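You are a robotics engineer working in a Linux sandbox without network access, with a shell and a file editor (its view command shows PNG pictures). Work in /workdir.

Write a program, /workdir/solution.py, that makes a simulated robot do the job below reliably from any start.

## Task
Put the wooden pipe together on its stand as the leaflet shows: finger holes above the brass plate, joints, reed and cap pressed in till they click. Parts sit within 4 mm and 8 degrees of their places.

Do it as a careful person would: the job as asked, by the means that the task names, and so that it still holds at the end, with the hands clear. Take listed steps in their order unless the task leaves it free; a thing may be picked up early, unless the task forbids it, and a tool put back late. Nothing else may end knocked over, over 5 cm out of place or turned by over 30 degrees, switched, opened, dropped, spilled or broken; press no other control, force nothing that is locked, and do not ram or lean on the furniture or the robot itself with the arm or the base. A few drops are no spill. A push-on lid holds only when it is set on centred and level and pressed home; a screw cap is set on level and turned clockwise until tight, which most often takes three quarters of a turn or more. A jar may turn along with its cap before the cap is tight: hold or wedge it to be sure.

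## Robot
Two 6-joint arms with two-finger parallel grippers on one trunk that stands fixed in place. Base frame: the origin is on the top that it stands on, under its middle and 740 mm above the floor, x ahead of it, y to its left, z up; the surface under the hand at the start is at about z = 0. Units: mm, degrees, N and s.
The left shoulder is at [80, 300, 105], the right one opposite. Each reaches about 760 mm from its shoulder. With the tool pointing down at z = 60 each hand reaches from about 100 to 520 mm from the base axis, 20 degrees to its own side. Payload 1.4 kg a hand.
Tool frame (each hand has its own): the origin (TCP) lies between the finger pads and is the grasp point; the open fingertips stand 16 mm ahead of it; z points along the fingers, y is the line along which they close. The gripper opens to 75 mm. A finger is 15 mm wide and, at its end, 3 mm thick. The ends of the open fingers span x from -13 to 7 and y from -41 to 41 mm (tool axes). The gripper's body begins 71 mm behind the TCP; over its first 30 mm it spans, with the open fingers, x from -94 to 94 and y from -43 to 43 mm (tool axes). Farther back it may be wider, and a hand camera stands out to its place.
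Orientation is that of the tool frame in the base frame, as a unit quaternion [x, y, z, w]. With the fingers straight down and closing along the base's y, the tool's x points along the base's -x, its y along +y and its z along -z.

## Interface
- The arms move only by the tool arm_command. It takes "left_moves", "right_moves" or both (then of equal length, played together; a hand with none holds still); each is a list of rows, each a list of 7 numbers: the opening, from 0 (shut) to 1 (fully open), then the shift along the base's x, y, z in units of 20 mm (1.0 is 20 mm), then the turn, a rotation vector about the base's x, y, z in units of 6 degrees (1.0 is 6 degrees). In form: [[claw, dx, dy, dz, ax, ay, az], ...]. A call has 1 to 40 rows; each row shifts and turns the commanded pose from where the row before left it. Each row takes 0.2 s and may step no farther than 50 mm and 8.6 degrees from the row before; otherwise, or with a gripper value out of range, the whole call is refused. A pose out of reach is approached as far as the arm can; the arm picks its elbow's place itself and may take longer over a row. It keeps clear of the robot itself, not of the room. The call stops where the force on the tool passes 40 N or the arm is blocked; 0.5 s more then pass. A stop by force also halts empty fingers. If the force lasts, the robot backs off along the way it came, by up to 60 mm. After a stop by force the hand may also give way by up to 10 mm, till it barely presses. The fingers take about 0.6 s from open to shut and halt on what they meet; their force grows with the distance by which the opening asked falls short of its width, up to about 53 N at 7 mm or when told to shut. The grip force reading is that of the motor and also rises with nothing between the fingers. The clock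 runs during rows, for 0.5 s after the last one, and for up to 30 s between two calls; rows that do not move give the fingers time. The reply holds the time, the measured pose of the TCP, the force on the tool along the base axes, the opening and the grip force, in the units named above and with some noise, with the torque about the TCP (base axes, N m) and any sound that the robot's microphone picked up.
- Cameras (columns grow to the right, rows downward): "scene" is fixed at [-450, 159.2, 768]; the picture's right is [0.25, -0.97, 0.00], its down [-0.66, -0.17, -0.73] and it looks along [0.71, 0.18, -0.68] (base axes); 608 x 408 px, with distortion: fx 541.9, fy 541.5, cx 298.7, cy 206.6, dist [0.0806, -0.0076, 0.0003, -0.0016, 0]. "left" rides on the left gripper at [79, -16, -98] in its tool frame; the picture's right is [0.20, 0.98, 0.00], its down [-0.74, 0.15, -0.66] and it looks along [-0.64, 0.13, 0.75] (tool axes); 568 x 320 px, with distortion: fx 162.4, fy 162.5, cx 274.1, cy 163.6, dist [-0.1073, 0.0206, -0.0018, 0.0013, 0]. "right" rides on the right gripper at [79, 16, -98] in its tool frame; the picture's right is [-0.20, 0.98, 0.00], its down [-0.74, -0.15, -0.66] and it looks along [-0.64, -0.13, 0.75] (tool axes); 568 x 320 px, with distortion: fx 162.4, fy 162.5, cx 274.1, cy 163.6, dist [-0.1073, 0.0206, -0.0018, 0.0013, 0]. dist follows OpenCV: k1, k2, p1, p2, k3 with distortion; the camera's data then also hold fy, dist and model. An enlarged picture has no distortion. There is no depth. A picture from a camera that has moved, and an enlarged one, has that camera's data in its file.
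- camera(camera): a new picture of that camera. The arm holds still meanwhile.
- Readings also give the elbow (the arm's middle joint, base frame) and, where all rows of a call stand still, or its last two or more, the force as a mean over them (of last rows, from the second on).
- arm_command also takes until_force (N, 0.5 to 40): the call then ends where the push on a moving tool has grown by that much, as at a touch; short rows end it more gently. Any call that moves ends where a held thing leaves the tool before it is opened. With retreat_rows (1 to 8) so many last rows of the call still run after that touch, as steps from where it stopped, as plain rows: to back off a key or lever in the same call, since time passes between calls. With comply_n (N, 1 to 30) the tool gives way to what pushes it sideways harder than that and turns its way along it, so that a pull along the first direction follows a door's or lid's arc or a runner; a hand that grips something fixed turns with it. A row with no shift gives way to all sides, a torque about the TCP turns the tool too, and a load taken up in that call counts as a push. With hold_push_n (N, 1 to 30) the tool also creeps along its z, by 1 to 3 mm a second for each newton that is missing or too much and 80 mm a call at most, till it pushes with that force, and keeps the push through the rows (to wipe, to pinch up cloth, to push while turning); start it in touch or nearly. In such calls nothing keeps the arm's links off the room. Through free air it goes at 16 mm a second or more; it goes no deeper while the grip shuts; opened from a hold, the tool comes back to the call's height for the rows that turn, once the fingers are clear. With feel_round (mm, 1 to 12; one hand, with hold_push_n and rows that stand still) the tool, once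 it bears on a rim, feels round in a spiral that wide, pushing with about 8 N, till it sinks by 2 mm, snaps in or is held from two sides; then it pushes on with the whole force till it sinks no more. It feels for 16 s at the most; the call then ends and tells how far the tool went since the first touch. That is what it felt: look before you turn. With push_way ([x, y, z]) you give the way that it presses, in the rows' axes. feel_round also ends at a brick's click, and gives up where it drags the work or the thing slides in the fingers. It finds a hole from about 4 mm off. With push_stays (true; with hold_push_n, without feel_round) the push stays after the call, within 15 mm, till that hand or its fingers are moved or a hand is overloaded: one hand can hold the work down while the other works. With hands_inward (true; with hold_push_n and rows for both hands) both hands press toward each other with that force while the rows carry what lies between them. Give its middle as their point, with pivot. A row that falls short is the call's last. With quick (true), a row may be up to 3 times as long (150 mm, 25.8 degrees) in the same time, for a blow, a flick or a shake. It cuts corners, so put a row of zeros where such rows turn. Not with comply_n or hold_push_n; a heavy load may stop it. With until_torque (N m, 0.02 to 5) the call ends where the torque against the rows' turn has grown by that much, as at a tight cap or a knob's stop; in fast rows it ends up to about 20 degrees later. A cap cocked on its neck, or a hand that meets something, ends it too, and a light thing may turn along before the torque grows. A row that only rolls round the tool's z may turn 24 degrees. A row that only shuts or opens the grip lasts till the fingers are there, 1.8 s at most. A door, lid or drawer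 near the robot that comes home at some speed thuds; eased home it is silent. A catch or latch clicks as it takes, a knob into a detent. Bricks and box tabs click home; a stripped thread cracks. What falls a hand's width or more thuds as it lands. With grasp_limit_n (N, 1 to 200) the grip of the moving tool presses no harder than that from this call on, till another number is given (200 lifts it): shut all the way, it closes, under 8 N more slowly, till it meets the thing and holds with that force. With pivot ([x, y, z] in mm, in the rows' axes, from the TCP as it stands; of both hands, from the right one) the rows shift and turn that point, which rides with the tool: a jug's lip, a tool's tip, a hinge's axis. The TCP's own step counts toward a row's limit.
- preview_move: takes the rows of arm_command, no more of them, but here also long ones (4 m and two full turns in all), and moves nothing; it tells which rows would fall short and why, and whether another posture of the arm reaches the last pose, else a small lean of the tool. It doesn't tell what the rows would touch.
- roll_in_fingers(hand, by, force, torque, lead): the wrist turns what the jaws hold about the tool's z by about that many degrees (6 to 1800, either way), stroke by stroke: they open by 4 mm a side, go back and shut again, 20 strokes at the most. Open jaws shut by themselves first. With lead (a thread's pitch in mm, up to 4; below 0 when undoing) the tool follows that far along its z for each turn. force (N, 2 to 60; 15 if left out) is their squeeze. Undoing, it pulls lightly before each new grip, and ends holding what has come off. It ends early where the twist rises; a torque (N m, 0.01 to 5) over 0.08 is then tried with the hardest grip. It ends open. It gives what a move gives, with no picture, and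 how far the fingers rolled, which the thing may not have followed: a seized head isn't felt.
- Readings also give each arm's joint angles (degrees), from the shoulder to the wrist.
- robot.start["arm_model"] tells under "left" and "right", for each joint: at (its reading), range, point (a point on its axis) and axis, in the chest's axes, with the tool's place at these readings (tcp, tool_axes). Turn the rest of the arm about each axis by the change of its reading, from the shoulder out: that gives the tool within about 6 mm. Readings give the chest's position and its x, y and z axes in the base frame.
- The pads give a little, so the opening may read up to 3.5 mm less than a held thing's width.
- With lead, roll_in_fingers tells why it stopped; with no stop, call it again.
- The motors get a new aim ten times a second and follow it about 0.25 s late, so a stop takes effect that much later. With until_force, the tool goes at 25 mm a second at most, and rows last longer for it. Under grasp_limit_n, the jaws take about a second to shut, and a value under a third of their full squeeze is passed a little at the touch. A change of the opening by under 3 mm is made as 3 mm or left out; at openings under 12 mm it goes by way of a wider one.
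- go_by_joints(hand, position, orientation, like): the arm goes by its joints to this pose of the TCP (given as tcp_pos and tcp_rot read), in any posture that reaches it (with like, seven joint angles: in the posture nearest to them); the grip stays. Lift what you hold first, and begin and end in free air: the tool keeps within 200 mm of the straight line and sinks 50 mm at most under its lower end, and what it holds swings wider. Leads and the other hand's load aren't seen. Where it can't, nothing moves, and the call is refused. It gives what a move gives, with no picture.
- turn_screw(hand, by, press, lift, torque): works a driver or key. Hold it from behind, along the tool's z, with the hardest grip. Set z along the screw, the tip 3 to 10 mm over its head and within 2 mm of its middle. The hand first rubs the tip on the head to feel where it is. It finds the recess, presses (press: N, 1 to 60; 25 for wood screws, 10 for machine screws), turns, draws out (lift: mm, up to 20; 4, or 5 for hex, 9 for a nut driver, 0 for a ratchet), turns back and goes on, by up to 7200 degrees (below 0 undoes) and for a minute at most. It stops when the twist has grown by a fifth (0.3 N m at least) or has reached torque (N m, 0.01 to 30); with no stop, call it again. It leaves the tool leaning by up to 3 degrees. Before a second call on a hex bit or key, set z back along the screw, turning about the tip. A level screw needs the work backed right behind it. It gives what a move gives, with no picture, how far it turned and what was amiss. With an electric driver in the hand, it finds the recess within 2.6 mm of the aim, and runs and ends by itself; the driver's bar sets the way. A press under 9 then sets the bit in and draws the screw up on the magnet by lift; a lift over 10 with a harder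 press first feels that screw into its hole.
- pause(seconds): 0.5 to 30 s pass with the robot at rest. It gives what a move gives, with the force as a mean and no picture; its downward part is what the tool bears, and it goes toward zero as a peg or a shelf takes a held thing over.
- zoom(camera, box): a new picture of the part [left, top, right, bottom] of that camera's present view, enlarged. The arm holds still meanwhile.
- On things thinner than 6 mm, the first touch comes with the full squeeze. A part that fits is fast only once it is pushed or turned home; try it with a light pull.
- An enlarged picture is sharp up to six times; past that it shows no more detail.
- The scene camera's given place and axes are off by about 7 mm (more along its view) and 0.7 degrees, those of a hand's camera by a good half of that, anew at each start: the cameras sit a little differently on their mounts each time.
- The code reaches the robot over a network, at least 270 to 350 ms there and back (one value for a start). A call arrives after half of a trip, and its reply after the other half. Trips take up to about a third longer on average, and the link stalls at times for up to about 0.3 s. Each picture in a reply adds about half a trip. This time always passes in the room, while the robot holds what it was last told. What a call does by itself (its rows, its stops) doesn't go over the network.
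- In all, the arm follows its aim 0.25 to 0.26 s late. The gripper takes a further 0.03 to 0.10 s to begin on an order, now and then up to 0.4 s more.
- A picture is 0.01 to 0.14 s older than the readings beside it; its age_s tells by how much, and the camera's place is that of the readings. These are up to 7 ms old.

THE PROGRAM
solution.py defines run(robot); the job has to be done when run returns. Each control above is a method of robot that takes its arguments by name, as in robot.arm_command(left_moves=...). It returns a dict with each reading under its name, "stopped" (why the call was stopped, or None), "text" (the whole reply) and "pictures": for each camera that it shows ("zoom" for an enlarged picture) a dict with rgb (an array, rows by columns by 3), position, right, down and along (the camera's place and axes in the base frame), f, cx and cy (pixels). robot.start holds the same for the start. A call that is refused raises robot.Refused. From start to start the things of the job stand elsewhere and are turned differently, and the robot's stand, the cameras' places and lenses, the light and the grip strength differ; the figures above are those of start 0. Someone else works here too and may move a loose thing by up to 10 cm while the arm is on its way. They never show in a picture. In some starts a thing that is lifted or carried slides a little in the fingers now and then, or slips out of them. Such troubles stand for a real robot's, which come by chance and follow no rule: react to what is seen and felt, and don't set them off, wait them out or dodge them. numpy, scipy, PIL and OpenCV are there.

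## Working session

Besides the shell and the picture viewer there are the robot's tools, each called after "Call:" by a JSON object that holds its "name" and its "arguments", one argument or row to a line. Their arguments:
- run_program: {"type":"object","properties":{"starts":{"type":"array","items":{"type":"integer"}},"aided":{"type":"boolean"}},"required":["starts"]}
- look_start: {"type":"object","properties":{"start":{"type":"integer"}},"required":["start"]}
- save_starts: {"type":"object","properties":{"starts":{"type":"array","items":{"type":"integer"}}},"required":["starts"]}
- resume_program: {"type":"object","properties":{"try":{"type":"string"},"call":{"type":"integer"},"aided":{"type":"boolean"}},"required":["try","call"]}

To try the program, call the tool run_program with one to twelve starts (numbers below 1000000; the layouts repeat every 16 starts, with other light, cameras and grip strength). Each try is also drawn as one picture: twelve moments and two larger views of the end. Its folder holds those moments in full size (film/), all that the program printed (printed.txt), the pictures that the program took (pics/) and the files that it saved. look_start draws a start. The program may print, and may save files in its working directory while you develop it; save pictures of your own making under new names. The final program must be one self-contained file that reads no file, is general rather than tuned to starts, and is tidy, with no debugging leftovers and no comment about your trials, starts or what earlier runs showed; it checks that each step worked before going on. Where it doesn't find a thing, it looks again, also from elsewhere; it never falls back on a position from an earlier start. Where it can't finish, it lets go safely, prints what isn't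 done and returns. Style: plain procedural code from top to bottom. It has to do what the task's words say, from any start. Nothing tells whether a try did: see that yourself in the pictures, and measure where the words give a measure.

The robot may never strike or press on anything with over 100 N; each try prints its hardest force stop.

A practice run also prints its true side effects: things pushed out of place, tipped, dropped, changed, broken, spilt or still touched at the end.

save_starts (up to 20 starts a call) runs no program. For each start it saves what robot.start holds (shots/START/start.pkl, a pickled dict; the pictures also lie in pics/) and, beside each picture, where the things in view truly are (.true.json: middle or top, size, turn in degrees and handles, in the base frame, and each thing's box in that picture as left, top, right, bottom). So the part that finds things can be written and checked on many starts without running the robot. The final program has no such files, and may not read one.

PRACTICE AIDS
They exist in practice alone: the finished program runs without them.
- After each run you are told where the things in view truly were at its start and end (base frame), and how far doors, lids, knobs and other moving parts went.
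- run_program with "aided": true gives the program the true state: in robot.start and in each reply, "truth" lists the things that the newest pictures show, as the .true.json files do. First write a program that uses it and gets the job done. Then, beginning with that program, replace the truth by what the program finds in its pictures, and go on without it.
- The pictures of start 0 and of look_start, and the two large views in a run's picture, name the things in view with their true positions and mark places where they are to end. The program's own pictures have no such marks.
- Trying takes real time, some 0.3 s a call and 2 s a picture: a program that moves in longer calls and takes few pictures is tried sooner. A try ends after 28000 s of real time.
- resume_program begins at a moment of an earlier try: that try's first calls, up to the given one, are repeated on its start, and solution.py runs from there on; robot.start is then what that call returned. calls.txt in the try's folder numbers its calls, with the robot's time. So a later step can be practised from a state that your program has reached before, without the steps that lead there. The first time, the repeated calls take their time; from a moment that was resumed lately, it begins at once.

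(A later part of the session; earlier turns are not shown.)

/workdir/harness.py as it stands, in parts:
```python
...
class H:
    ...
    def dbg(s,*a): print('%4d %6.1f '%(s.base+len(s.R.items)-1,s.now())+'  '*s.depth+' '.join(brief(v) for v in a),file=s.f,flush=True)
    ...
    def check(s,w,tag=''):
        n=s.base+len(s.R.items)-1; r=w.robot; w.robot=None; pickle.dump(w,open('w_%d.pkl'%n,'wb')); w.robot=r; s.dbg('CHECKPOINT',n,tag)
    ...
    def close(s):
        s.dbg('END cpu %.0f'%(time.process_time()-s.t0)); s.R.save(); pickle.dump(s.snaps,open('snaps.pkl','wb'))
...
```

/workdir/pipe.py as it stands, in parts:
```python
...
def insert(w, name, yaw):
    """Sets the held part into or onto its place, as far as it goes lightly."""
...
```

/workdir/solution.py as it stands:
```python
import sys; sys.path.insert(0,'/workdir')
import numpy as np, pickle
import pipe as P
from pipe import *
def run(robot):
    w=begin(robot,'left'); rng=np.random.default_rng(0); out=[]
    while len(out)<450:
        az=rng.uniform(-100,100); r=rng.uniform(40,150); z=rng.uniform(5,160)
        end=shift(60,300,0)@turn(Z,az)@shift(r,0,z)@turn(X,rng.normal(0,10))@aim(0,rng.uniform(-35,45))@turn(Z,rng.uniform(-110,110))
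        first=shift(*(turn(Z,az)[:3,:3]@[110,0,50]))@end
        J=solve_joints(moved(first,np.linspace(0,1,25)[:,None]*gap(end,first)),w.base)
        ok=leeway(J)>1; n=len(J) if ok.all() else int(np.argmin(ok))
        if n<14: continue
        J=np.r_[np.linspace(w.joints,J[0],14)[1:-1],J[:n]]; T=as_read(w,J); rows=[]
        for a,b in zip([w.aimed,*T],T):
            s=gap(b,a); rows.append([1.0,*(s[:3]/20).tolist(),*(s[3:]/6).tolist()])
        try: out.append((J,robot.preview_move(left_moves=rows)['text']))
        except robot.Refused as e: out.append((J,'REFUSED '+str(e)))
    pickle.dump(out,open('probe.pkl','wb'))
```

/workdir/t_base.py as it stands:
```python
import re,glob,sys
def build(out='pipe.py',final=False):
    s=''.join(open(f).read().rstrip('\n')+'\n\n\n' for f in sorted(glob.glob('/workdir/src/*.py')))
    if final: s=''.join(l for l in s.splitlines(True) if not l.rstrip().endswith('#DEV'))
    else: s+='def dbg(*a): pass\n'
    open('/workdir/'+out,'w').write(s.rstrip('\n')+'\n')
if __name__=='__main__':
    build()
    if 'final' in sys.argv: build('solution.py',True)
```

```bash
cd /workdir && cat src/m_fit.py src/z_run.py
```

```text
# ---------------------------------------------------------------- fitting the parts

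def height_of(w, name):
    return place_of(w, name)[2, 3] - place_of(w, STEPS[name].on)[2, 3]


def tool_for(w, name, height, yaw, aside=(0, 0)):
    return shift(*aside, 0) @ place_for(w, name, height, yaw) @ inverse(spot_of(w, name).pose)


def line_up(w, name, yaw, height):
    """Brings the held part exactly over its place."""
    on = STEPS[name].on
    for _ in range(5):
        rim = place_for(w, name, SHAPES[on].height)
        if not holding(w, name) or not check(w, [name, on], carry(rim, sleeve(22, -16, 26 + height - SHAPES[on].height))):
            return False
        tool = tool_for(w, name, height, yaw)
        miss = np.linalg.norm(gap(tool, true_tool(w, w.joints))[:2])
        dbg('miss', gap(tool, true_tool(w, w.joints)))  #DEV
        if not reach(w, tool, 4):
            return False
        if miss < 1.5:
            break
    return miss < 4


def bear_down(w, most, depth):
    """Pushes straight down, harder and harder, till a click, a force or a depth. The soft joints get aims to suit."""
    start, trim, clicked = true_tool(w, w.joints), solve_joints(w.aimed, w.base) - w.joints, set(w.clicked)
    goal, rest = w.joints, w.force[2]
    for force in np.arange(2.5, 1.5 * most, 2.5):
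        aim_at = goal + trim + deflection(w, goal, -force * UP)
        done = leeway(aim_at) > -2 and command(w, [aim_at], 4)
        sunk, load = start[2, 3] - true_tool(w, w.joints)[2, 3], w.force[2] - np.clip(rest, -2, 2)
        goal = joints_for(w, shift(0, 0, -sunk) @ start)
        trim += (goal - w.joints) * [0.2, 0.2, 0.2, 0.6, 0.6, 0.6]
        dbg('bear', force, gap(true_tool(w, w.joints), start), 'F', w.force, 'w', w.opening, done)  #DEV
        if not done or w.clicked > clicked or sunk - FLEX * load > depth or load > most + 2:
            break
    eased = joints_for(w, shift(0, 0, -sunk + 0.5 * FLEX * max(load, 0)) @ start)
    command(w, np.linspace(solve_joints(w.aimed, w.base), eased, 5)[1:], 4)
    dbg('eased', gap(true_tool(w, w.joints), start), 'F', w.force)  #DEV


def lower(w, tool):
    """Lets the hand straight down to a pose, or till the part meets something."""
    left, lead = true_tool(w, w.joints)[2, 3] - tool[2, 3], 0.8 * lag(w)
    while left > 0.5:
        lead[2] = np.clip(0.6 * lag(w)[2], -2.5, 2.5)
        done = command(w, [joints_for(w, shift(0, 0, max(left - 3.5, 0)) @ tool)], 2, lead)
        before, left = left, true_tool(w, w.joints)[2, 3] - tool[2, 3]
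        dbg('lower', gap(true_tool(w, w.joints), tool), 'F', w.force)  #DEV
        if not done or before - left < 1 or w.force[2] > 8:
            break


def insert(w, name, yaw):
    """Sets the held part into or onto its place, as far as it goes lightly."""
    rule = STEPS[name]
    rim = SHAPES[rule.on].height
    if rule.entry > rim + 1 and not (line_up(w, name, yaw, rule.entry + 6)
                                     and straight(w, tool_for(w, name, rim + 6, yaw), 3, until_force=8)):
        return False
    for aside in np.r_[[[0, 0]] * 2, ring(1.2, 0, 4)[:, :2], ring(2.2, 0, 6)[:, :2]]:
        if not line_up(w, name, yaw, rim + 6):
            return False
        reach(w, tool_for(w, name, rim + 1.5, yaw, aside), 3, 0.35)
        lower(w, tool_for(w, name, rule.seat, yaw, aside))
        if height_of(w, name) > rule.seat + 1.5:
            bear_down(w, 3, height_of(w, name) - rule.seat)
        dbg('inserted', name, height_of(w, name), aside)  #DEV
        if height_of(w, name) < rim - 4:
            return True
        straight(w, tool_for(w, name, rim + 6, yaw), 4)
    return False


def press_home(w, name):
    """Presses the held part in till it clicks."""
    if name not in w.clicked:
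        set_fingers(w, 0, grasp_limit_n=60)
        bear_down(w, 32, height_of(w, name) - STEPS[name].seat + 4)


def leave_on_pipe(w, name):
    """Lets go of a part on the pipe. It can't be lower than its seat, however far the fingers slid."""
    note(w, name, shift(0, 0, max(0, STEPS[name].seat - height_of(w, name))) @ place_of(w, name), ON_PIPE)
    back_off(w, name)


def set_down(w, name, T):
    """Puts the held part down gently at T, on the table or in the rack."""
    if not travel(w, joints_for(w, shift(0, 0, 40) @ T @ inverse(spot_of(w, name).pose))) or not holding(w, name):
        return
    check(w, [name])
    tool = T @ inverse(spot_of(w, name).pose)
    reach(w, shift(0, 0, 22 if name in RACKED else 6) @ tool, 5)
    lower(w, shift(0, 0, -1) @ tool)
    note(w, name, T, ON_TABLE)
    back_off(w, name)


def let_go(w, name):
    """Lets the held part down where it is, till it rests on something, and opens the fingers."""
    lower(w, shift(0, 0, -corners_of(w, name)[:, 2].min()) @ true_tool(w, w.joints))
    note(w, name, place_of(w, name), ON_PIPE)
    back_off(w, name)


def bring(w, name, plan):
    """Carries a part from where it lies to the pipe, or else to where it is easier to take."""
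    rule = STEPS[name]
    if not take(w, name, plan.grip):
        return
    origin = place_of(w, name)
    if origin[2, 2] < 0.7 and name in HOLES:
        w.faced.discard(name)  # a lying joint may have rolled
    straight(w, shift(0, 0, 40) @ true_tool(w, w.joints), 6)
    if holding(w, name):
        check(w, [name])
        if plan.relay is not None:
            set_down(w, name, plan.relay)
        elif (travel(w, joints_for(w, tool_for(w, name, rule.entry + 20, plan.yaw))) and holding(w, name)
              and check(w, [name]) and insert(w, name, plan.yaw)):
            if name == "cap" or (name == "reed" and abs(facing_error(w, name, plan.yaw)) < 3):
                press_home(w, name)
            leave_on_pipe(w, name)
    if spot_of(w, name).held and holding(w, name):
        straight(w, shift(0, 0, max(0, rule.entry + 20 - height_of(w, name)) * on_pipe(w, name, 50)) @ true_tool(w, w.joints), 4)
        for T in [origin, *free_places(w, name, origin)[:20]]:
            if spot_of(w, name).held and holding(w, name):
                set_down(w, name, T)
    if spot_of(w, name).held and holding(w, name):
        let_go(w, name)
    if spot_of(w, name).held:
        print("The", name, "slipped out of the fingers.")
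        forget(w, name)


def make_room(w):
    """Sets a stand that is too near the arm for it to get over the pipe a little farther out."""
    T = place_of(w, "stand")
    outward = T[:3, 3] - w.base[:3, 3]
    if np.hypot(*outward[:2]) > 235:
        return True
    turns = np.arange(-50, 51, 10)
    places = shift(*(42 * turn(Z, bearing(outward) + turns)[:, :3, 0]).T) @ T
    gaps = room_for(w, "stand", places)
    place = places[np.argmax(np.minimum(gaps, 25) + 60 * np.cos(np.radians(turns)) - 1000 * (gaps < 6))]
    grips = grasps("stand", AZIMUTHS).reshape(-1, 4, 4)
    merit = ease(w, "stand", T, grips, 15) + ease(w, "stand", place, grips, 15) + 2 * strength(w, T @ grips)
    dbg('room', gaps, merit.max(), place)  #DEV
    if gaps.max() >= 6 and np.isfinite(merit.max()) and take(w, "stand", grips[merit.argmax()]):
        held = inverse(spot_of(w, "stand").pose)
        if straight(w, shift(0, 0, 12) @ T @ held, 3):
            reach(w, shift(0, 0, 12) @ place @ held, 4)
        now = place_of(w, "stand")
        now[2, 3] = 0
        lower(w, now @ held)
        note(w, "stand", shift(*now[:3, 3]) @ turn(Z, yaw_of(now)), ON_TABLE)
        back_off(w, "stand")
    return locate(w, "stand")


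def measure_facing(w, names):
    """Looks at upright joints from round about, till it is sure which way their finger holes face."""
    target = np.mean([middle_of(w, name) for name in names], axis=0)
    near, yaws = bearing(w.base[:3, 3] - target), {name: [] for name in names}
    for view, side in enumerate((0, 100, -100, 50)):
        unsure = [name for name, found in yaws.items()
                  if (np.abs(wrap(np.diff(found))) > 2.5).all() and (found or view < 2 or name not in w.faced)]
        if not unsure:
            break
        azimuth = yaw_of(place_of(w, unsure[-1])) - 90 + side / 5 if unsure[-1] in w.faced else near + side
        if go_look(w, target, 140 + 30 * len(names), from_side(target, azimuth, 20)):
            for name in unsure:
                for camera in (w.hand, "scene"):
                    pic = picture(w, corners_of(w, name, 8), camera)
                    if recheck(w, pic, name) and find_holes(w, pic, name):
                        yaws[name].append(yaw_of(place_of(w, name)))
    for name, found in yaws.items():
        if found:
            spin_estimate(w, name, np.median(wrap(np.array(found) - found[-1])))
    dbg('yaws', *[np.array(found) for found in yaws.values()], 'stand', yaw_of(place_of(w, "stand")))  #DEV


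def stroke(w, name, angle):
    """Turns an upright part where it stands, by the angle or by as much of it as the arm can."""
    T = place_of(w, name)
    grips = grasps(name, AZIMUTHS)
    each, merit, merits = ease(w, name, T, grips, 0, any_side=True), ease(w, name, T, grips, 0), []
    for count in range(1, int(abs(angle) // 10) + 2):
        merit = np.minimum(merit, np.roll(each, -count * int(np.sign(angle)), 0))
        merits.append(merit + min(10 * count, abs(angle)) / 40 + 1.5 * (10 * count > abs(angle) - 1))
    count, i, k = np.unravel_index(np.argmax(merits), np.shape(merits))
    angle = np.clip(angle, -10 * (count + 1), 10 * (count + 1))
    dbg('stroke', angle, np.max(merits), 'az', AZIMUTHS[i], 'tilt', np.degrees(np.arccos(-grips[0, k, 2, 2])))  #DEV
    if not np.isfinite(np.max(merits)) or not take(w, name, grips[i, k]):
        return False
    axis = shift(*middle_of(w, name))
    tools = axis @ turn(Z, np.linspace(0, angle, int(abs(angle) / 3) + 3)) @ inverse(axis) @ true_tool(w, w.joints)
    if command(w, joints_for(w, tools), lead=0.5 * lag(w)):
        home_in(w, tools[-1])
    dbg('turned', gap(true_tool(w, w.joints), tools[-1]), 'F', w.force)  #DEV
    note(w, name, place_of(w, name), ON_PIPE)
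    back_off(w, name)
    if name in w.clicked:
        for other in w.clicked - {name}:
            spin_estimate(w, other, angle)
    return True


def face(w, name):
    """Turns a joint on the pipe till its finger holes are over the plate, or the reed till its flat side is."""
    for _ in range(10 if name in HOLES else 3):
        if name in HOLES:
            measure_facing(w, sorted({"thick joint", name}, reverse=True))
        error = facing_error(w, name, yaw_of(place_of(w, name))) if name in w.faced else 100
        dbg('facing error', error)  #DEV
        if abs(error) < (2 if name in HOLES else 4):
            return True
        stroke(w, name, error)
        if name == "reed":
            inspect(w, name, 20)
    return False


def take_in_place(w, name):
    """Takes a part on the pipe so that the hand can press it down."""
    T, grips = place_of(w, name), grasps(name, AZIMUTHS).reshape(-1, 4, 4)
    merit = ease(w, name, T, grips, 0) + strength(w, T @ grips)
    dbg('in place', merit.max(), 'tilt', np.degrees(np.arccos(-grips[merit.argmax(), 2, 2])))  #DEV
    return np.isfinite(merit.max()) and take(w, name, grips[merit.argmax()])


def on_pipe(w, name, play=None):
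    """Whether a part is thought to be upright on the pipe, no more than play above its seat."""
    if name not in STEPS or name not in w.things or STEPS[name].on not in w.things:
        return False
    T, play = place_of(w, name), play or (25 if STEPS[name].clicks else 3)
    miss = gap(T, place_for(w, name, STEPS[name].seat))
    return np.linalg.norm(miss[:2]) < 8 and -4 < miss[2] < play and T[2, 2] > 0.95


def locate(w, name):
    """Makes sure where a loose thing is, and searches for it if it has gone."""
    for attempt in range(4):
        centre = w.lost[name][:3, 3] if name in w.lost else np.mean(w.table, axis=0)
        if name not in w.things and name in w.handled & set(STEPS):
            seat = place_for(w, name, STEPS[name].seat + 4 * STEPS[name].clicks)
            if np.linalg.norm(centre[:2] - seat[:2, 3]) < 30:  # it may have dropped into its place
                note(w, name, seat, ON_PIPE)
                if inspect(w, name, 20) and on_pipe(w, name):
                    return True
                forget(w, name)
        if name not in w.things and name in RACKED:
            locate(w, "rack")
        if name not in w.things and not search(w, SHAPES, centre, 120 * (1 + attempt), 14):
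            w.handled.add(name)
        if name in w.things:
            if inspect(w, name):
                return True
            forget(w, name)
    return False


def turn_aside(w, least, most):
    """Turns the pipe on its peg, if need be, till its finger holes face about that many degrees away from the arm."""
    T = place_of(w, "thick joint")
    angle = wrap(yaw_of(T) - 90 - bearing(w.base[:3, 3] - T[:3, 3]))
    excess = np.copysign(np.clip(abs(angle), least, most), angle) - angle
    if abs(excess) > 20:
        stroke(w, "thick joint", excess)


def fetch(w, name):
    """Finds a part and brings it to the pipe. A part in the rack is first turned there, so that it arrives facing right."""
    for _ in range(10):
        if not locate(w, name) or on_pipe(w, name):
            return
        racked = name in RACKED and place_of(w, name)[2, 2] > 0.7
        if racked and name in HOLES:
            measure_facing(w, [name])
        if racked and name not in w.faced and stroke(w, name, 120):
            continue
        plan = plan_carry(w, name)
        if plan and racked and plan.relay is None and name in w.faced:
            error = facing_error(w, name, plan.yaw)
            if abs(error) > 1 and stroke(w, name, error):
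                continue
        if plan:
            bring(w, name, plan)
        if on_pipe(w, name):
            return
        if name == "bell":
            locate(w, "stand")


def fit_part(w, name):
    """One step of the leaflet, tried till it is seen to be done."""
    w.part, clicks = name, STEPS[name].clicks
    if name in RACKED:  # the slim joint's holes have to show, and the fingers need the reed's flat sides
        turn_aside(w, 60 if name == "reed" else 0, 120 if name == "reed" else 110)
    for _ in range(7):
        if not on_pipe(w, name):
            fetch(w, name)
            if not on_pipe(w, name):
                return False
        if not inspect(w, name, 20):
            if name not in w.clicked:
                forget(w, name)
            continue
        dbg('on pipe', name, gap(place_of(w, name), place_for(w, name, STEPS[name].seat))[:3], 'tilt', np.degrees(np.arccos(min(place_of(w, name)[2, 2], 1))))  #DEV
        if on_pipe(w, name, 6 if clicks else 3) and (name in w.clicked or not clicks):
            return "thick joint" not in w.clicked or not clicks or face(w, "thick joint")
        w.clicked.discard(name)
        if clicks and on_pipe(w, name) and (name == "cap" or face(w, name) or name == "reed") and take_in_place(w, name):
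            press_home(w, name)
            leave_on_pipe(w, name)
    return False


def lean_of(w):
    return (middle_of(w, "cap") - middle_of(w, "stand")) * [1, 1, 0]


def straighten(w):
    """The joints have some play: moves the top of the pipe till it is seen to stand over the peg."""
    inspect(w, "stand")
    for tolerance in (1.8, 2.2, 2.6, 3, 3.4):
        seen = inspect(w, "cap", 20)
        dbg('lean', lean_of(w))  #DEV
        if seen and np.linalg.norm(lean_of(w)) < tolerance:
            return True
        if seen and take_in_place(w, "cap"):
            reach(w, shift(*-lean_of(w)) @ true_tool(w, w.joints), 2, 0.4)
            dbg('straightened', lean_of(w), w.force)  #DEV
            leave_on_pipe(w, "cap")
    return False
# ---------------------------------------------------------------- the job

def begin(robot, hand):
    """All that is known at the start, for working with one hand."""
    start, other = robot.start, {"left": "right", "right": "left"}[hand]
    bases = {"left": shift(60, 300, 105), "right": shift(60, -300, 105)}
    w = SimpleNamespace(
        robot=robot, hand=hand, base=bases[hand], aimed=tool_read(start, hand), claw=1.0, lenses=start["pictures"],
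        mount=inverse(tool_read(start, hand)) @ given_pose(start["pictures"][hand]),
        scene=given_pose(start["pictures"]["scene"]), random=np.random.default_rng(0),
        part=None, clicked=set(), handled=set(), refused=[], floor=120, margin=20)
    take_reading(w, start)
    clear_estimate(w)
    chain = frames(solve_joints(tool_read(start, other), bases[other]), bases[other])
    w.idle = np.r_[placed(chain[-1], finger_balls(75)), body_balls(w, chain)]
    ends = (w.idle[:, :3] - w.idle[:, 3:]).min(0) * [1, 1, 0], (w.idle[:, :3] + w.idle[:, 3:]).max(0)
    w.idle_box = block(patch(*np.transpose(ends)))
    return w


def overview(w):
    """Finds the large things in the scene's picture, and gives the middle of the work place."""
    discover(w, picture(w, camera="scene"), ["leaflet", "stand", "rack", "bell"])
    places = [carry(place_of(w, name), [[0, -300 * (name == "leaflet"), 0]])[0] for name in w.things]
    return np.mean(places or [w.base[:3, 3] + [250, 0, 0]], axis=0)


def survey(w, centre):
    """Calibrates the arm and finds all things, from high above them at first; false if that fails."""
    straight(w, shift(0, 0, 150 - true_tool(w, w.joints)[2, 3]) @ true_tool(w, w.joints), 15)
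    for _ in range(4):
        if search(w, ["leaflet", "stand"], centre, 250, 20) and calibrate(w):
            break
        clear_estimate(w)
        centre = overview(w)
    else:
        return False
    for _ in range(3):
        w.floor = 0 if search(w, SHAPES, centre, 300, 20) else 70
        for name in [name for name in w.things if name != "leaflet" and spot_of(w, name).views < 2]:
            if not inspect(w, name):
                forget(w, name)
                del w.lost[name]
    w.floor, w.margin = 0, 15
    w.table = np.array([middle_of(w, name)[:2] for name in w.things if name != "leaflet"])
    return True


def step_back(w):
    """Lets go of what the hand may still hold, and takes the hand well away from everything."""
    for name in [name for name in w.things if spot_of(w, name).held]:
        let_go(w, name)
    if "stand" in w.things:
        w.margin, target = 50, middle_of(w, "stand") + 100 * UP
        go_look(w, target, 330, from_side(target, bearing(w.base[:3, 3] - target), 45))


def run(robot):
    for hand in ("left", "right"):
        w = begin(robot, hand)
        centre = overview(w)
        if centre[1] * w.base[1, 3] > 0:  # the things lie before this hand
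            break
    undone = list(STEPS)
    try:
        if survey(w, centre) and make_room(w):
            while undone and fit_part(w, undone[0]):
                undone.pop(0)
            if not undone and not straighten(w):
                undone.append("setting the pipe straight")
    except robot.Refused as refusal:
        print("The robot refused a move:", refusal)
        w.aimed = w.read
    step_back(w)
    print("Not done: " + ", ".join(undone) + "." if undone else "The pipe is together.")
    return w  #DEV
```

```bash
cd /workdir && cat > tmp/sol_full.py <<'EOF'
import sys; sys.path.insert(0,'/workdir')
from harness import *
TR='survey search calibrate make_room fit_part fetch locate inspect bring take line_up insert set_down leave_on_pipe measure_facing stroke face take_in_place press_home straighten turn_aside step_back let_go forget'.split(); Q='go_look travel observe'.split()
def run(robot):
    h=H(robot,TR+Q,quiet=Q,checkpoints=['fit_part','face','take_in_place','make_room','straighten'])
    try: h.check(P.run(h.R))
    except Exception: h.dbg(traceback.format_exc()); print(traceback.format_exc()[-400:])
    h.close()
EOF
python3 t_base.py && cp tmp/sol_full.py solution.py && python3 -c "import pipe" && cat t_end.py && cat t_lean.py && df -h /workdir | tail -1 && du -sh runs
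```

```text
"python3 t_end.py 013 : end state of aided runs against the stand"
from t_util import *
import glob,re
def ends(run):
    it=pickle.load(open(run+'/log.pkl','rb')); k={}
    for n,a,r,t in it:
        for x in r.get('truth') or []: k[NAMES[x['name']]]=x
    return k
for run in sorted(glob.glob('runs/%s_*'%sys.argv[1]),key=lambda r:int(r.split('start')[1])):
    k=ends(run); s=k['stand']
    print(run[5:],' | '.join('%s %+.0f,%+.0f,%.0f t%.1f'%(n[:4],k[n]['centre'][0]-s['centre'][0],k[n]['centre'][1]-s['centre'][1],k[n]['centre'][2],k[n]['tilt'])+(' y%+.0f'%wrap(k[n]['yaw']-s['yaw'],180 if n=='reed' else 360) if n in('thick joint','slim joint','reed') else '') for n in('bell','thick joint','slim joint','reed','cap') if n in k))
"estimated against true offset of the parts from the stand's axis at each checkpoint"
from t_util import *
import glob,re
for run in sorted(glob.glob('runs/%s_*'%sys.argv[1]),key=lambda r:int(r.split('start')[1])):
    it=pickle.load(open(run+'/log.pkl','rb')); k={}; hist=[]
    for n,a,r,t in it:
        for x in r.get('truth') or []: k={**k,NAMES[x['name']]:x}
        hist.append(k)
    out=[]
    for c in sorted(int(f.split('w_')[1][:-4]) for f in glob.glob(run+'/w_*.pkl')):
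        w=pickle.load(open(f'{run}/w_{c}.pkl','rb')); top=[n for n in STEPS if n in w.clicked and n in w.things]
        if not top or c>=len(hist): continue
        n=top[-1]; t=hist[c]; S=place_of(w,'stand'); e=(turn(Z,t['stand']['yaw'])@inverse(S)@[*middle_of(w,n),1])[:2]; e2=turn(Z,t['stand']['yaw']-yaw_of(S))[:2,:2]@(middle_of(w,n)-S[:3,3])[:2]
        tr=np.subtract(t[n]['centre'],t['stand']['centre'])[:2]
        s='%s %s/%s'%(n[:2],tr,e2-tr)
        if not out or out[-1]!=s: out.append(s)
    print(run[9:],*out)
/dev/vda        252G  4.2G   77G   6% /
2.2G	runs
```

Call:
{"name": "run_program", "arguments": {
  "starts": [12,13,14,15,1,2,8,9],
  "aided": true
}}

```text
start 12: the program ran to its end; ended at 1156 s after 775 calls; force stops 0; side effects: none; picture: runs/015_start12/film.png
truly, at the start (base frame, mm): pipe stand middle [302.0, 512.0, 34.0], turned 35.0 degrees; pipe bell middle [543.0, 454.0, 32.0], turned -10.0 degrees; wide ferrule middle [211.0, 362.0, 6.0], turned -91.0 degrees; narrow ferrule middle [218.0, 439.0, 6.0], turned -131.0 degrees; thick pipe joint middle [331.0, 294.0, 15.0], turned 117.0 degrees; slim pipe joint middle [202.0, 89.0, 61.0], turned -140.0 degrees; cane reed middle [186.0, 33.0, 33.0], turned -105.0 degrees; reed cap middle [64.0, 138.0, 12.0], turned -115.0 degrees; joint rack middle [202.0, 89.0, 12.0], turned -105.0 degrees
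truly, at the end (base frame, mm): pipe stand middle [351.0, 443.0, 34.0], turned 33.0 degrees; pipe bell middle [351.0, 443.0, 56.0], turned -152.0 degrees; wide ferrule middle [351.0, 443.0, 82.0], turned 113.0 degrees; narrow ferrule middle [352.0, 444.0, 172.0], turned -100.0 degrees; thick pipe joint middle [351.0, 443.0, 125.0], turned 31.0 degrees; slim pipe joint middle [353.0, 444.0, 215.0], turned 33.0 degrees; cane reed middle [354.0, 445.0, 277.0], turned 33.0 degrees; reed cap middle [64.0, 138.0, 12.0], turned -115.0 degrees; joint rack middle [201.0, 89.0, 12.0], turned -105.0 degrees; leaflet middle [592.0, 162.0, 133.0], turned -149.0 degrees
Not done: cap.

start 13: the program ran to its end; ended at 717 s after 468 calls; force stops 0; side effects: none; picture: runs/015_start13/film.png
truly, at the start (base frame, mm): pipe stand middle [239.0, -344.0, 34.0], turned -33.0 degrees; pipe bell middle [148.0, -59.0, 32.0], turned 134.0 degrees; wide ferrule middle [172.0, -143.0, 6.0], turned 162.0 degrees; narrow ferrule middle [132.0, -419.0, 6.0], turned 96.0 degrees; thick pipe joint middle [395.0, -313.0, 15.0], turned -12.0 degrees; slim pipe joint middle [531.0, -512.0, 61.0], turned -90.0 degrees; cane reed middle [564.0, -560.0, 33.0], turned -55.0 degrees; reed cap middle [386.0, -612.0, 12.0], turned 38.0 degrees; leaflet middle [470.0, -91.0, 133.0], turned -54.0 degrees; joint rack middle [531.0, -512.0, 12.0], turned -55.0 degrees
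truly, at the end (base frame, mm): pipe stand middle [276.0, -354.0, 34.0], turned -34.0 degrees; pipe bell middle [277.0, -354.0, 56.0], turned -136.0 degrees; wide ferrule middle [278.0, -354.0, 82.0], turned -109.0 degrees; narrow ferrule middle [127.0, -343.0, 6.0], turned 97.0 degrees; thick pipe joint middle [277.0, -354.0, 125.0], turned -34.0 degrees; slim pipe joint middle [531.0, -512.0, 61.0], turned -90.0 degrees; cane reed middle [564.0, -560.0, 33.0], turned -55.0 degrees; reed cap middle [386.0, -612.0, 12.0], turned 38.0 degrees; leaflet middle [471.0, -90.0, 133.0], turned -53.0 degrees; joint rack middle [531.0, -512.0, 12.0], turned -55.0 degrees
The wide ferrule slipped out of the fingers.
The thick joint slipped out of the fingers.
Not done: narrow ferrule, slim joint, reed, cap.

start 14: the program ran to its end; ended at 2128 s after 3558 calls; force stops 0; side effects: none; picture: runs/015_start14/film.png
truly, at the start (base frame, mm): pipe stand middle [277.0, -123.0, 34.0], turned 94.0 degrees; pipe bell middle [94.0, -68.0, 32.0], turned -125.0 degrees; wide ferrule middle [251.0, -316.0, 6.0], turned -153.0 degrees; narrow ferrule middle [141.0, -241.0, 6.0], turned 40.0 degrees; thick pipe joint middle [371.0, -267.0, 15.0], turned 102.0 degrees; slim pipe joint middle [266.0, -487.0, 61.0], turned -96.0 degrees; cane reed middle [295.0, -537.0, 33.0], turned -61.0 degrees; reed cap middle [194.0, -222.0, 12.0], turned 139.0 degrees; joint rack middle [266.0, -487.0, 12.0], turned -61.0 degrees; leaflet middle [476.0, -16.0, 133.0], turned -46.0 degrees
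truly, at the end (base frame, mm): pipe stand middle [277.0, -123.0, 34.0], turned 94.0 degrees; pipe bell middle [277.0, -123.0, 56.0], turned -137.0 degrees; wide ferrule middle [277.0, -123.0, 82.0], turned -128.0 degrees; narrow ferrule middle [278.0, -123.0, 172.0], turned -134.0 degrees; thick pipe joint middle [278.0, -123.0, 125.0], turned 72.0 degrees; slim pipe joint middle [279.0, -122.0, 215.0], turned 72.0 degrees; reed cap middle [194.0, -222.0, 12.0], turned 139.0 degrees; leaflet middle [476.0, -16.0, 133.0], turned -46.0 degrees
Not done: reed, cap.

start 15: the program ran to its end; ended at 1121 s after 734 calls; force stops 0; side effects: none; picture: runs/015_start15/film.png
truly, at the start (base frame, mm): pipe stand middle [380.0, -294.0, 34.0], turned 4.0 degrees; pipe bell middle [273.0, -69.0, 32.0], turned -86.0 degrees; wide ferrule middle [191.0, -181.0, 6.0], turned -36.0 degrees; narrow ferrule middle [163.0, -245.0, 6.0], turned -36.0 degrees; thick pipe joint middle [402.0, -611.0, 15.0], turned 13.0 degrees; slim pipe joint middle [497.0, -447.0, 61.0], turned -99.0 degrees; cane reed middle [522.0, -500.0, 33.0], turned -64.0 degrees; reed cap middle [289.0, -491.0, 12.0], turned 64.0 degrees; joint rack middle [497.0, -447.0, 12.0], turned -64.0 degrees
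truly, at the end (base frame, mm): pipe stand middle [380.0, -294.0, 34.0], turned 4.0 degrees; pipe bell middle [380.0, -294.0, 56.0], turned 164.0 degrees; wide ferrule middle [380.0, -293.0, 82.0], turned -125.0 degrees; narrow ferrule middle [379.0, -295.0, 172.0], turned 7.0 degrees; thick pipe joint middle [380.0, -294.0, 125.0], turned 4.0 degrees; slim pipe joint middle [380.0, -296.0, 215.0], turned 6.0 degrees; reed cap middle [381.0, -298.0, 283.0], turned -175.0 degrees; leaflet middle [644.0, -159.0, 133.0], turned -45.0 degrees; joint rack middle [497.0, -447.0, 12.0], turned -64.0 degrees
Not done: setting the pipe straight.

start 1: the program ran to its end; ended at 2442 s after 3412 calls; force stops 0; side effects: none; picture: runs/015_start1/film.png
truly, at the start (base frame, mm): pipe stand middle [402.0, 575.0, 34.0], turned 90.0 degrees; pipe bell middle [368.0, 230.0, 32.0], turned -168.0 degrees; wide ferrule middle [572.0, 417.0, 6.0], turned 179.0 degrees; narrow ferrule middle [145.0, 347.0, 6.0], turned -37.0 degrees; thick pipe joint middle [236.0, 436.0, 15.0], turned 35.0 degrees; slim pipe joint middle [138.0, 113.0, 61.0], turned -147.0 degrees; reed cap middle [237.0, 293.0, 12.0], turned -134.0 degrees; leaflet middle [524.0, 63.0, 133.0], turned -138.0 degrees; joint rack middle [138.0, 113.0, 12.0], turned -112.0 degrees
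truly, at the end (base frame, mm): pipe stand middle [402.0, 575.0, 34.0], turned 90.0 degrees; pipe bell middle [403.0, 576.0, 56.0], turned 175.0 degrees; wide ferrule middle [403.0, 576.0, 82.0], turned 132.0 degrees; narrow ferrule middle [405.0, 576.0, 172.0], turned 24.0 degrees; thick pipe joint middle [403.0, 576.0, 125.0], turned 57.0 degrees; slim pipe joint middle [137.0, 113.0, 61.0], turned -124.0 degrees; reed cap middle [237.0, 293.0, 12.0], turned -134.0 degrees; joint rack middle [138.0, 113.0, 12.0], turned -112.0 degrees; leaflet middle [524.0, 63.0, 133.0], turned -138.0 degrees
The thick joint slipped out of the fingers.
Not done: slim joint, reed, cap.

start 2: the program ran to its end; ended at 1540 s after 1037 calls; force stops 0; side effects: none; picture: runs/015_start2/film.png
truly, at the start (base frame, mm): pipe stand middle [388.0, 554.0, 34.0], turned 116.0 degrees; pipe bell middle [550.0, 459.0, 32.0], turned -20.0 degrees; wide ferrule middle [571.0, 596.0, 6.0], turned -138.0 degrees; narrow ferrule middle [312.0, 202.0, 6.0], turned -99.0 degrees; thick pipe joint middle [290.0, 420.0, 15.0], turned -110.0 degrees; slim pipe joint middle [135.0, 110.0, 61.0], turned -179.0 degrees; reed cap middle [223.0, 392.0, 12.0], turned -126.0 degrees; leaflet middle [453.0, 61.0, 133.0], turned -124.0 degrees; joint rack middle [135.0, 110.0, 12.0], turned -144.0 degrees
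truly, at the end (base frame, mm): pipe stand middle [390.0, 554.0, 34.0], turned 117.0 degrees; pipe bell middle [390.0, 553.0, 56.0], turned -78.0 degrees; wide ferrule middle [389.0, 553.0, 82.0], turned 143.0 degrees; narrow ferrule middle [389.0, 554.0, 172.0], turned -35.0 degrees; thick pipe joint middle [390.0, 553.0, 125.0], turned 115.0 degrees; slim pipe joint middle [391.0, 555.0, 215.0], turned 114.0 degrees; reed cap middle [392.0, 557.0, 283.0], turned -84.0 degrees; leaflet middle [453.0, 61.0, 133.0], turned -124.0 degrees; joint rack middle [134.0, 111.0, 12.0], turned -145.0 degrees
Not done: setting the pipe straight.

start 8: the program ran to its end; ended at 1378 s after 873 calls; force stops 0; side effects: none; picture: runs/015_start8/film.png
truly, at the start (base frame, mm): pipe stand middle [299.0, -243.0, 34.0], turned 28.0 degrees; pipe bell middle [201.0, -113.0, 32.0], turned -172.0 degrees; wide ferrule middle [148.0, -184.0, 6.0], turned 116.0 degrees; narrow ferrule middle [355.0, -99.0, 6.0], turned -47.0 degrees; thick pipe joint middle [197.0, -354.0, 15.0], turned 101.0 degrees; slim pipe joint middle [379.0, -453.0, 61.0], turned -78.0 degrees; cane reed middle [422.0, -493.0, 33.0], turned -43.0 degrees; reed cap middle [313.0, -575.0, 12.0], turned 156.0 degrees; joint rack middle [379.0, -453.0, 12.0], turned -43.0 degrees; leaflet middle [560.0, -63.0, 133.0], turned -44.0 degrees
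truly, at the end (base frame, mm): pipe stand middle [300.0, -243.0, 34.0], turned 28.0 degrees; pipe bell middle [299.0, -243.0, 56.0], turned 31.0 degrees; wide ferrule middle [298.0, -242.0, 82.0], turned -23.0 degrees; narrow ferrule middle [298.0, -243.0, 172.0], turned -70.0 degrees; thick pipe joint middle [298.0, -243.0, 125.0], turned 28.0 degrees; slim pipe joint middle [299.0, -243.0, 215.0], turned 28.0 degrees; reed cap middle [300.0, -243.0, 283.0], turned -174.0 degrees; joint rack middle [379.0, -453.0, 12.0], turned -43.0 degrees; leaflet middle [560.0, -63.0, 133.0], turned -44.0 degrees
The pipe is together.

start 9: the program ran to its end; ended at 1538 s after 965 calls; force stops 0; side effects: none; picture: runs/015_start9/film.png
truly, at the start (base frame, mm): pipe stand middle [277.0, -254.0, 34.0], turned 155.0 degrees; pipe bell middle [202.0, -112.0, 32.0], turned -83.0 degrees; wide ferrule middle [137.0, -226.0, 6.0], turned 33.0 degrees; narrow ferrule middle [76.0, -82.0, 6.0], turned -136.0 degrees; thick pipe joint middle [336.0, -591.0, 15.0], turned -140.0 degrees; slim pipe joint middle [496.0, -382.0, 61.0], turned -110.0 degrees; cane reed middle [511.0, -438.0, 33.0], turned -75.0 degrees; joint rack middle [496.0, -382.0, 12.0], turned -75.0 degrees; leaflet middle [500.0, -123.0, 133.0], turned -47.0 degrees
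truly, at the end (base frame, mm): pipe stand middle [314.0, -249.0, 34.0], turned 155.0 degrees; pipe bell middle [313.0, -249.0, 56.0], turned -142.0 degrees; wide ferrule middle [313.0, -248.0, 82.0], turned -77.0 degrees; narrow ferrule middle [313.0, -249.0, 172.0], turned 86.0 degrees; thick pipe joint middle [313.0, -249.0, 125.0], turned 154.0 degrees; slim pipe joint middle [314.0, -249.0, 215.0], turned 155.0 degrees; reed cap middle [316.0, -249.0, 283.0], turned -163.0 degrees; leaflet middle [500.0, -123.0, 133.0], turned -47.0 degrees; joint rack middle [497.0, -384.0, 12.0], turned -75.0 degrees
The pipe is together.
```

```bash
cd /workdir && python3 t_end.py 015; ls runs/015_start12; grep -n "fit_part(cap" runs/015_start12/trace.txt; awk '/fit_part\(cap/{f=1} f' runs/015_start12/trace.txt | cut -c1-220 | grep -v "travel\|recheck" | head -90
```

```text
015_start1 bell +1,+1,56 t0.0 | thic +1,+1,125 t1.0 y-33 | slim -265,-462,61 t0.0 y+146 | reed -286,-516,33 t0.0 y-22 | cap -165,-282,12 t90.0
015_start2 bell +0,-1,56 t0.0 | thic +0,-1,125 t0.0 y-2 | slim +1,+1,215 t2.0 y-3 | reed +3,+5,277 t2.0 y-3 | cap +2,+3,283 t2.0
015_start8 bell -1,+0,56 t0.0 | thic -2,+0,125 t0.0 y+0 | slim -1,+0,215 t1.0 y+0 | reed +0,+0,277 t1.0 y-4 | cap +0,+0,283 t1.0
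015_start9 bell -1,+0,56 t0.0 | thic -1,+0,125 t0.0 y-1 | slim +0,+0,215 t2.0 y+0 | reed +2,+0,277 t2.0 y-1 | cap +2,+0,283 t2.0
015_start12 bell +0,+0,56 t0.0 | thic +0,+0,125 t1.0 y-2 | slim +2,+1,215 t1.0 y+0 | reed +3,+2,277 t1.0 y+0 | cap -287,-305,12 t90.0
015_start13 bell +1,+0,56 t0.0 | thic +1,+0,125 t1.0 y+0 | slim +255,-158,61 t0.0 y-56 | reed +288,-206,33 t0.0 y-21 | cap +110,-258,12 t90.0
015_start14 bell +0,+0,56 t0.0 | thic +1,+0,125 t1.0 y-22 | slim +2,+1,215 t1.0 y-22 | reed +107,+10,5 t90.0 y+31 | cap -83,-99,12 t90.0
015_start15 bell +0,+0,56 t0.0 | thic +0,+0,125 t1.0 y+0 | slim +0,-2,215 t2.0 y+2 | reed +1,-4,277 t2.0 y+2 | cap +1,-4,283 t2.0
calls.txt
film
film.png
log.pkl
pics
printed.txt
snaps.pkl
solution.py
trace.txt
w_115.pkl
w_232.pkl
w_282.pkl
w_337.pkl
w_373.pkl
w_401.pkl
w_409.pkl
w_455.pkl
w_511.pkl
w_523.pkl
w_553.pkl
w_588.pkl
w_655.pkl
w_675.pkl
w_705.pkl
w_713.pkl
w_775.pkl
908: 713 1044.9 fit_part(cap)
 713 1044.9 fit_part(cap)
 713 1044.9   fetch(cap)
 713 1044.9     locate(cap)
 713 1044.9       inspect(cap)
 715 1054.3         go_look([ 68.1 134.2  11.9],159.11,fn) -> True
 718 1057.2         go_look([ 68.1 134.0  11.9],159.11,fn) -> True
 719 1057.2         twins cap 4.18 3.17
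 719 1057.2        -> True
 719 1057.2      -> True
 719 1057.2     plan cap -inf pick -inf put -inf spin 0.00 az 0 tilt 0.00 roll 0 h 24 feasible 0 157
 719 1057.2     relay -inf None
 719 1057.2     locate(cap)
 719 1057.2       inspect(cap)
 721 1062.3         go_look([ 67.9 134.0  11.8],159.11,fn) -> True
 724 1065.7         go_look([ 68.0 133.9  11.7],159.11,fn) -> True
 725 1065.7         twins cap 4.36 3.50
 725 1065.7        -> True
 725 1065.7      -> True
 725 1065.7     plan cap -inf pick -inf put -inf spin 0.00 az 0 tilt 0.00 roll 0 h 24 feasible 0 158
 725 1065.7     relay -inf None
 725 1065.7     locate(cap)
 725 1065.7       inspect(cap)
 727 1071.0         go_look([ 68.0 133.9  11.7],159.11,fn) -> True
 730 1075.3         go_look([ 68.0 133.8  11.6],159.11,fn) -> True
 731 1075.3         twins cap 4.22 3.47
 731 1075.3        -> True
 731 1075.3      -> True
 731 1075.3     plan cap -inf pick -inf put -inf spin 0.00 az 0 tilt 0.00 roll 0 h 24 feasible 0 158
 731 1075.3     relay -inf None
 731 1075.3     locate(cap)
 731 1075.3       inspect(cap)
 733 1081.4         go_look([ 68.0 133.8  11.6],159.11,fn) -> True
 736 1086.2         go_look([ 68.1 133.8  11.6],159.11,fn) -> True
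 737 1086.2         twins cap 4.30 3.38
 737 1086.2        -> True
 737 1086.2      -> True
 737 1086.2     plan cap -inf pick -inf put -inf spin 0.00 az 0 tilt 0.00 roll 0 h 24 feasible 0 158
 737 1086.2     relay -inf None
 737 1086.2     locate(cap)
 737 1086.2       inspect(cap)
 739 1093.3         go_look([ 68.2 133.8  11.6],159.11,fn) -> True
 742 1098.1         go_look([ 68.1 133.8  11.6],159.11,fn) -> True
 743 1098.1         twins cap 4.27 3.50
 743 1098.1        -> True
 743 1098.1      -> True
 743 1098.1     plan cap -inf pick -inf put -inf spin 0.00 az 0 tilt 0.00 roll 0 h 24 feasible 0 158
 743 1098.1     relay -inf None
 743 1098.1     locate(cap)
 743 1098.1       inspect(cap)
 745 1104.2         go_look([ 68.1 133.8  11.6],159.11,fn) -> True
 748 1108.4         go_look([ 68.1 133.8  11.6],159.11,fn) -> True
 749 1108.4         twins cap 4.27 3.10
 749 1108.4        -> True
 749 1108.4      -> True
 749 1108.4     plan cap -inf pick -inf put -inf spin 0.00 az 0 tilt 0.00 roll 0 h 24 feasible 0 158
 749 1108.4     relay -inf None
 749 1108.4     locate(cap)
 749 1108.4       inspect(cap)
 751 1113.4         go_look([ 68.1 133.7  11.6],159.11,fn) -> True
 754 1116.8         go_look([ 68.1 133.7  11.6],159.11,fn) -> True
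 755 1116.8         twins cap 3.98 3.36
 755 1116.8        -> True
 755 1116.8      -> True
 755 1116.8     plan cap -inf pick -inf put -inf spin 0.00 az 0 tilt 0.00 roll 0 h 24 feasible 0 158
 755 1116.8     relay -inf None
 755 1116.8     locate(cap)
 755 1116.8       inspect(cap)
 757 1122.2         go_look([ 68.1 133.7  11.5],159.11,fn) -> True
 760 1126.5         go_look([ 68.1 133.7  11.5],159.11,fn) -> True
 761 1126.5         twins cap 4.35 3.36
 761 1126.5        -> True
 761 1126.5      -> True
 761 1126.5     plan cap -inf pick -inf put -inf spin 0.00 az 0 tilt 0.00 roll 0 h 24 feasible 0 158
 761 1126.5     relay -inf None
 761 1126.5     locate(cap)
 761 1126.5       inspect(cap)
 763 1132.5         go_look([ 68.1 133.7  11.5],159.11,fn) -> True
 766 1136.1         go_look([ 68.1 133.7  11.6],159.11,fn) -> True
 767 1136.1         twins cap 4.32 3.29
 767 1136.1        -> True
 767 1136.1      -> True
 767 1136.1     plan cap -inf pick -inf put -inf spin 0.01 az 0 tilt 0.00 roll 0 h 24 feasible 0 158
 767 1136.1     relay -inf None
 767 1136.1     locate(cap)
 767 1136.1       inspect(cap)
 769 1141.9         go_look([ 68.0 133.7  11.5],159.11,fn) -> True
 772 1146.1         go_look([ 68.0 133.7  11.5],159.11,fn) -> True
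 773 1146.1         twins cap 4.30 2.93
 773 1146.1        -> True
 773 1146.1      -> True
```

```bash
cd /workdir && awk '/fit_part\(narrow/{f=1} f' runs/015_start13/trace.txt | cut -c1-220 | grep -v "travel" | head -120
```

```text
 393  566.1 fit_part(narrow ferrule)
 393  566.1   fetch(narrow ferrule)
 393  566.1     locate(narrow ferrule)
 393  566.1       inspect(narrow ferrule)
 395  572.9         go_look([ 140.3 -419.1    5.7],145.65,fn) -> True
 396  572.9         recheck narrow ferrule hand 1.60 1.60 280 surprise 1.22 [-0.0 -0.2  0.0 -0.1 -0.0  0.0]
 398  576.2         go_look([ 140.3 -419.3    5.7],145.65,fn) -> True
 399  576.2         recheck narrow ferrule hand FAIL 0.03 0.03 326
 401  578.9         go_look([ 140.3 -419.3    5.7],145.65,fn) -> True
 402  578.9         recheck narrow ferrule hand FAIL 0.02 0.04 342
 402  578.9        -> False
 402  578.9       forget(narrow ferrule)
 402  578.9       search({..},[ 140.3 -419.3   -0.2],240,14)
 404  581.5         go_look([ 160.0 -440.0    0.0],280,fn) -> True
 405  581.5         observe(<pic>) -> [stand,thick joint,bell,wide ferrule]
 405  581.5         seek narrow ferrule 1.43 0.33 0.74 0.52 0.86 T[ 138.0 -344.0    0.0]
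 405  581.5        -> True
 405  581.5       inspect(narrow ferrule)
 407  585.5         go_look([ 138.0 -343.9    5.9],145.65,fn) -> True
 408  585.5         recheck narrow ferrule hand 1.60 1.61 361 surprise 22.42 [-3.1  1.4 -0.0  0.0 -0.1 -0.0]
 410  591.8         go_look([ 134.9 -342.5    5.9],145.65,fn) -> True
 411  591.8         recheck narrow ferrule hand 1.64 1.63 286 surprise 0.94 [-0.1  0.1 -0.0 -0.1  0.1 -0.0]
 411  591.8        -> True
 411  591.8      -> True
 411  591.8     plan narrow ferrule -inf pick -inf put -inf spin 0 az 0 tilt 0.00 roll 0 h 8 feasible 0 57
 411  591.8     relay -inf None
 411  591.8     locate(narrow ferrule)
 411  591.8       inspect(narrow ferrule)
 413  599.2         go_look([ 134.8 -342.4    5.8],145.65,fn) -> True
 414  599.2         recheck narrow ferrule hand 1.65 1.64 281 surprise 0.67 [-0.0 -0.1  0.0  0.0 -0.0 -0.0]
 416  604.4         go_look([ 134.8 -342.5    5.9],145.65,fn) -> True
 417  604.4         recheck narrow ferrule hand 1.67 1.67 228 surprise 0.58 [-0.0 -0.1 -0.1 -0.0  0.0 -0.0]
 417  604.4        -> True
 417  604.4      -> True
 417  604.4     plan narrow ferrule -inf pick -inf put -inf spin 0 az 0 tilt 0.00 roll 0 h 8 feasible 0 57
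 417  604.4     relay -inf None
 417  604.4     locate(narrow ferrule)
 417  604.4       inspect(narrow ferrule)
 419  610.8         go_look([ 134.7 -342.6    5.8],145.65,fn) -> True
 420  610.8         recheck narrow ferrule hand 1.72 1.72 311 surprise 0.54 [-0.0  0.0 -0.0  0.0 -0.0  0.0]
 422  617.4         go_look([ 134.7 -342.6    5.8],145.65,fn) -> True
 423  617.4         recheck narrow ferrule hand 1.71 1.71 266 surprise 0.80 [-0.0  0.0 -0.0 -0.0 -0.0 -0.0]
 423  617.4        -> True
 423  617.4      -> True
 423  617.4     plan narrow ferrule -inf pick -inf put -inf spin 0 az 0 tilt 0.00 roll 0 h 8 feasible 0 57
 423  617.4     relay -inf None
 423  617.4     locate(narrow ferrule)
 423  617.4       inspect(narrow ferrule)
 425  625.9         go_look([ 134.7 -342.5    5.8],145.65,fn) -> True
 426  625.9         recheck narrow ferrule hand 1.65 1.66 310 surprise 2.16 [-0.0  0.1 -0.0  0.0  0.0 -0.0]
 428  632.8         go_look([ 134.7 -342.4    5.7],145.65,fn) -> True
 429  632.8         recheck narrow ferrule hand 1.80 1.81 205 surprise 1.25 [ 0.1 -0.0  0.0  0.0 -0.0  0.0]
 429  632.8        -> True
 429  632.8      -> True
 429  632.8     plan narrow ferrule -inf pick -inf put -inf spin 0 az 0 tilt 0.00 roll 0 h 8 feasible 0 57
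 429  632.8     relay -inf None
 429  632.8     locate(narrow ferrule)
 429  632.8       inspect(narrow ferrule)
 431  641.8         go_look([ 134.7 -342.5    5.8],145.65,fn) -> True
 432  641.8         recheck narrow ferrule hand 1.56 1.55 297 surprise 1.73 [ 0.0  0.1 -0.0  0.0  0.0  0.0]
 434  647.2         go_look([ 134.7 -342.4    5.7],145.65,fn) -> True
 435  647.2         recheck narrow ferrule hand 1.72 1.72 282 surprise 4.82 [ 0.0  0.1  0.1  0.0 -0.0  0.0]
 435  647.2        -> True
 435  647.2      -> True
 435  647.2     plan narrow ferrule -inf pick -inf put -inf spin 0 az 0 tilt 0.00 roll 0 h 8 feasible 0 57
 435  647.2     relay -inf None
 435  647.2     locate(narrow ferrule)
 435  647.2       inspect(narrow ferrule)
 437  654.2         go_look([ 134.7 -342.4    5.8],145.65,fn) -> True
 438  654.2         recheck narrow ferrule hand 1.75 1.77 174 surprise 2.78 [-0.0  0.0 -0.0  0.0  0.0  0.0]
 440  660.3         go_look([ 134.7 -342.3    5.8],145.65,fn) -> True
 441  660.3         recheck narrow ferrule hand 1.71 1.71 303 surprise 1.76 [ 0.1  0.0  0.0 -0.0 -0.0 -0.0]
 441  660.3        -> True
 441  660.3      -> True
 441  660.3     plan narrow ferrule -inf pick -inf put -inf spin 0 az 0 tilt 0.00 roll 0 h 8 feasible 0 57
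 441  660.3     relay -inf None
 441  660.3     locate(narrow ferrule)
 441  660.3       inspect(narrow ferrule)
 443  667.1         go_look([ 134.8 -342.3    5.8],145.65,fn) -> True
 444  667.1         recheck narrow ferrule hand 1.74 1.75 177 surprise 1.60 [-0.0  0.0 -0.0  0.0  0.0  0.0]
 446  673.2         go_look([ 134.7 -342.3    5.8],145.65,fn) -> True
 447  673.2         recheck narrow ferrule hand 1.61 1.63 282 surprise 2.36 [-0.0 -0.1 -0.0 -0.0  0.0  0.0]
 447  673.2        -> True
 447  673.2      -> True
 447  673.2     plan narrow ferrule -inf pick -inf put -inf spin 0 az 0 tilt 0.00 roll 0 h 8 feasible 0 57
 447  673.2     relay -inf None
 447  673.2     locate(narrow ferrule)
 447  673.2       inspect(narrow ferrule)
 449  680.6         go_look([ 134.7 -342.3    5.8],145.65,fn) -> True
 450  680.6         recheck narrow ferrule hand FAIL 0 0 None
 452  686.1         go_look([ 134.7 -342.3    5.8],145.65,fn) -> True
 453  686.1         recheck narrow ferrule hand 1.63 1.63 262 surprise 4.76 [-0.1  0.0 -0.0 -0.0  0.0  0.0]
 455  689.5         go_look([ 134.7 -342.3    5.8],145.65,fn) -> True
 456  689.5         recheck narrow ferrule hand 1.61 1.61 113 surprise 1.81 [ 0.0 -0.0 -0.0  0.0  0.0 -0.0]
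 456  689.5        -> True
 456  689.5      -> True
 456  689.5     plan narrow ferrule -inf pick -inf put -inf spin 0 az 0 tilt 0.00 roll 0 h 8 feasible 0 57
 456  689.5     relay -inf None
 456  689.5     locate(narrow ferrule)
 456  689.5       inspect(narrow ferrule)
 458  695.9         go_look([ 134.7 -342.3    5.8],145.65,fn) -> True
 459  695.9         recheck narrow ferrule hand 1.74 1.77 207 surprise 2.07 [-0.0 -0.0  0.0  0.0  0.0 -0.0]
 461  703.1         go_look([ 134.7 -342.4    5.8],145.65,fn) -> True
 462  703.1         recheck narrow ferrule hand 1.70 1.70 279 surprise 0.46 [-0.0 -0.0 -0.0 -0.0 -0.0  0.0]
 462  703.1        -> True
 462  703.1      -> True
 462  703.1     plan narrow ferrule -inf pick -inf put -inf spin 0 az 0 tilt 0.00 roll 0 h 8 feasible 0 57
 462  703.1     relay -inf None
 462  703.1     locate(narrow ferrule)
 462  703.1       inspect(narrow ferrule)
 464  710.5         go_look([ 134.7 -342.4    5.8],145.65,fn) -> True
 465  710.5         recheck narrow ferrule hand 1.69 1.69 292 surprise 2.72 [-0.0  0.0 -0.0  0.0  0.0 -0.0]
 467  716.6         go_look([ 134.6 -342.4    5.8],145.65,fn) -> True
 468  716.6         recheck narrow ferrule hand 1.74 1.77 109 surprise 4.16 [-0.0  0.0 -0.0  0.0  0.0 -0.0]
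 468  716.6        -> True
 468  716.6      -> True
 468  716.6     plan narrow ferrule -inf pick -inf put -inf spin 0 az 0 tilt 0.00 roll 0 h 8 feasible 0 57
 468  716.6     relay -inf None
 468  716.6  -> False
 468  716.6 step_back()
```

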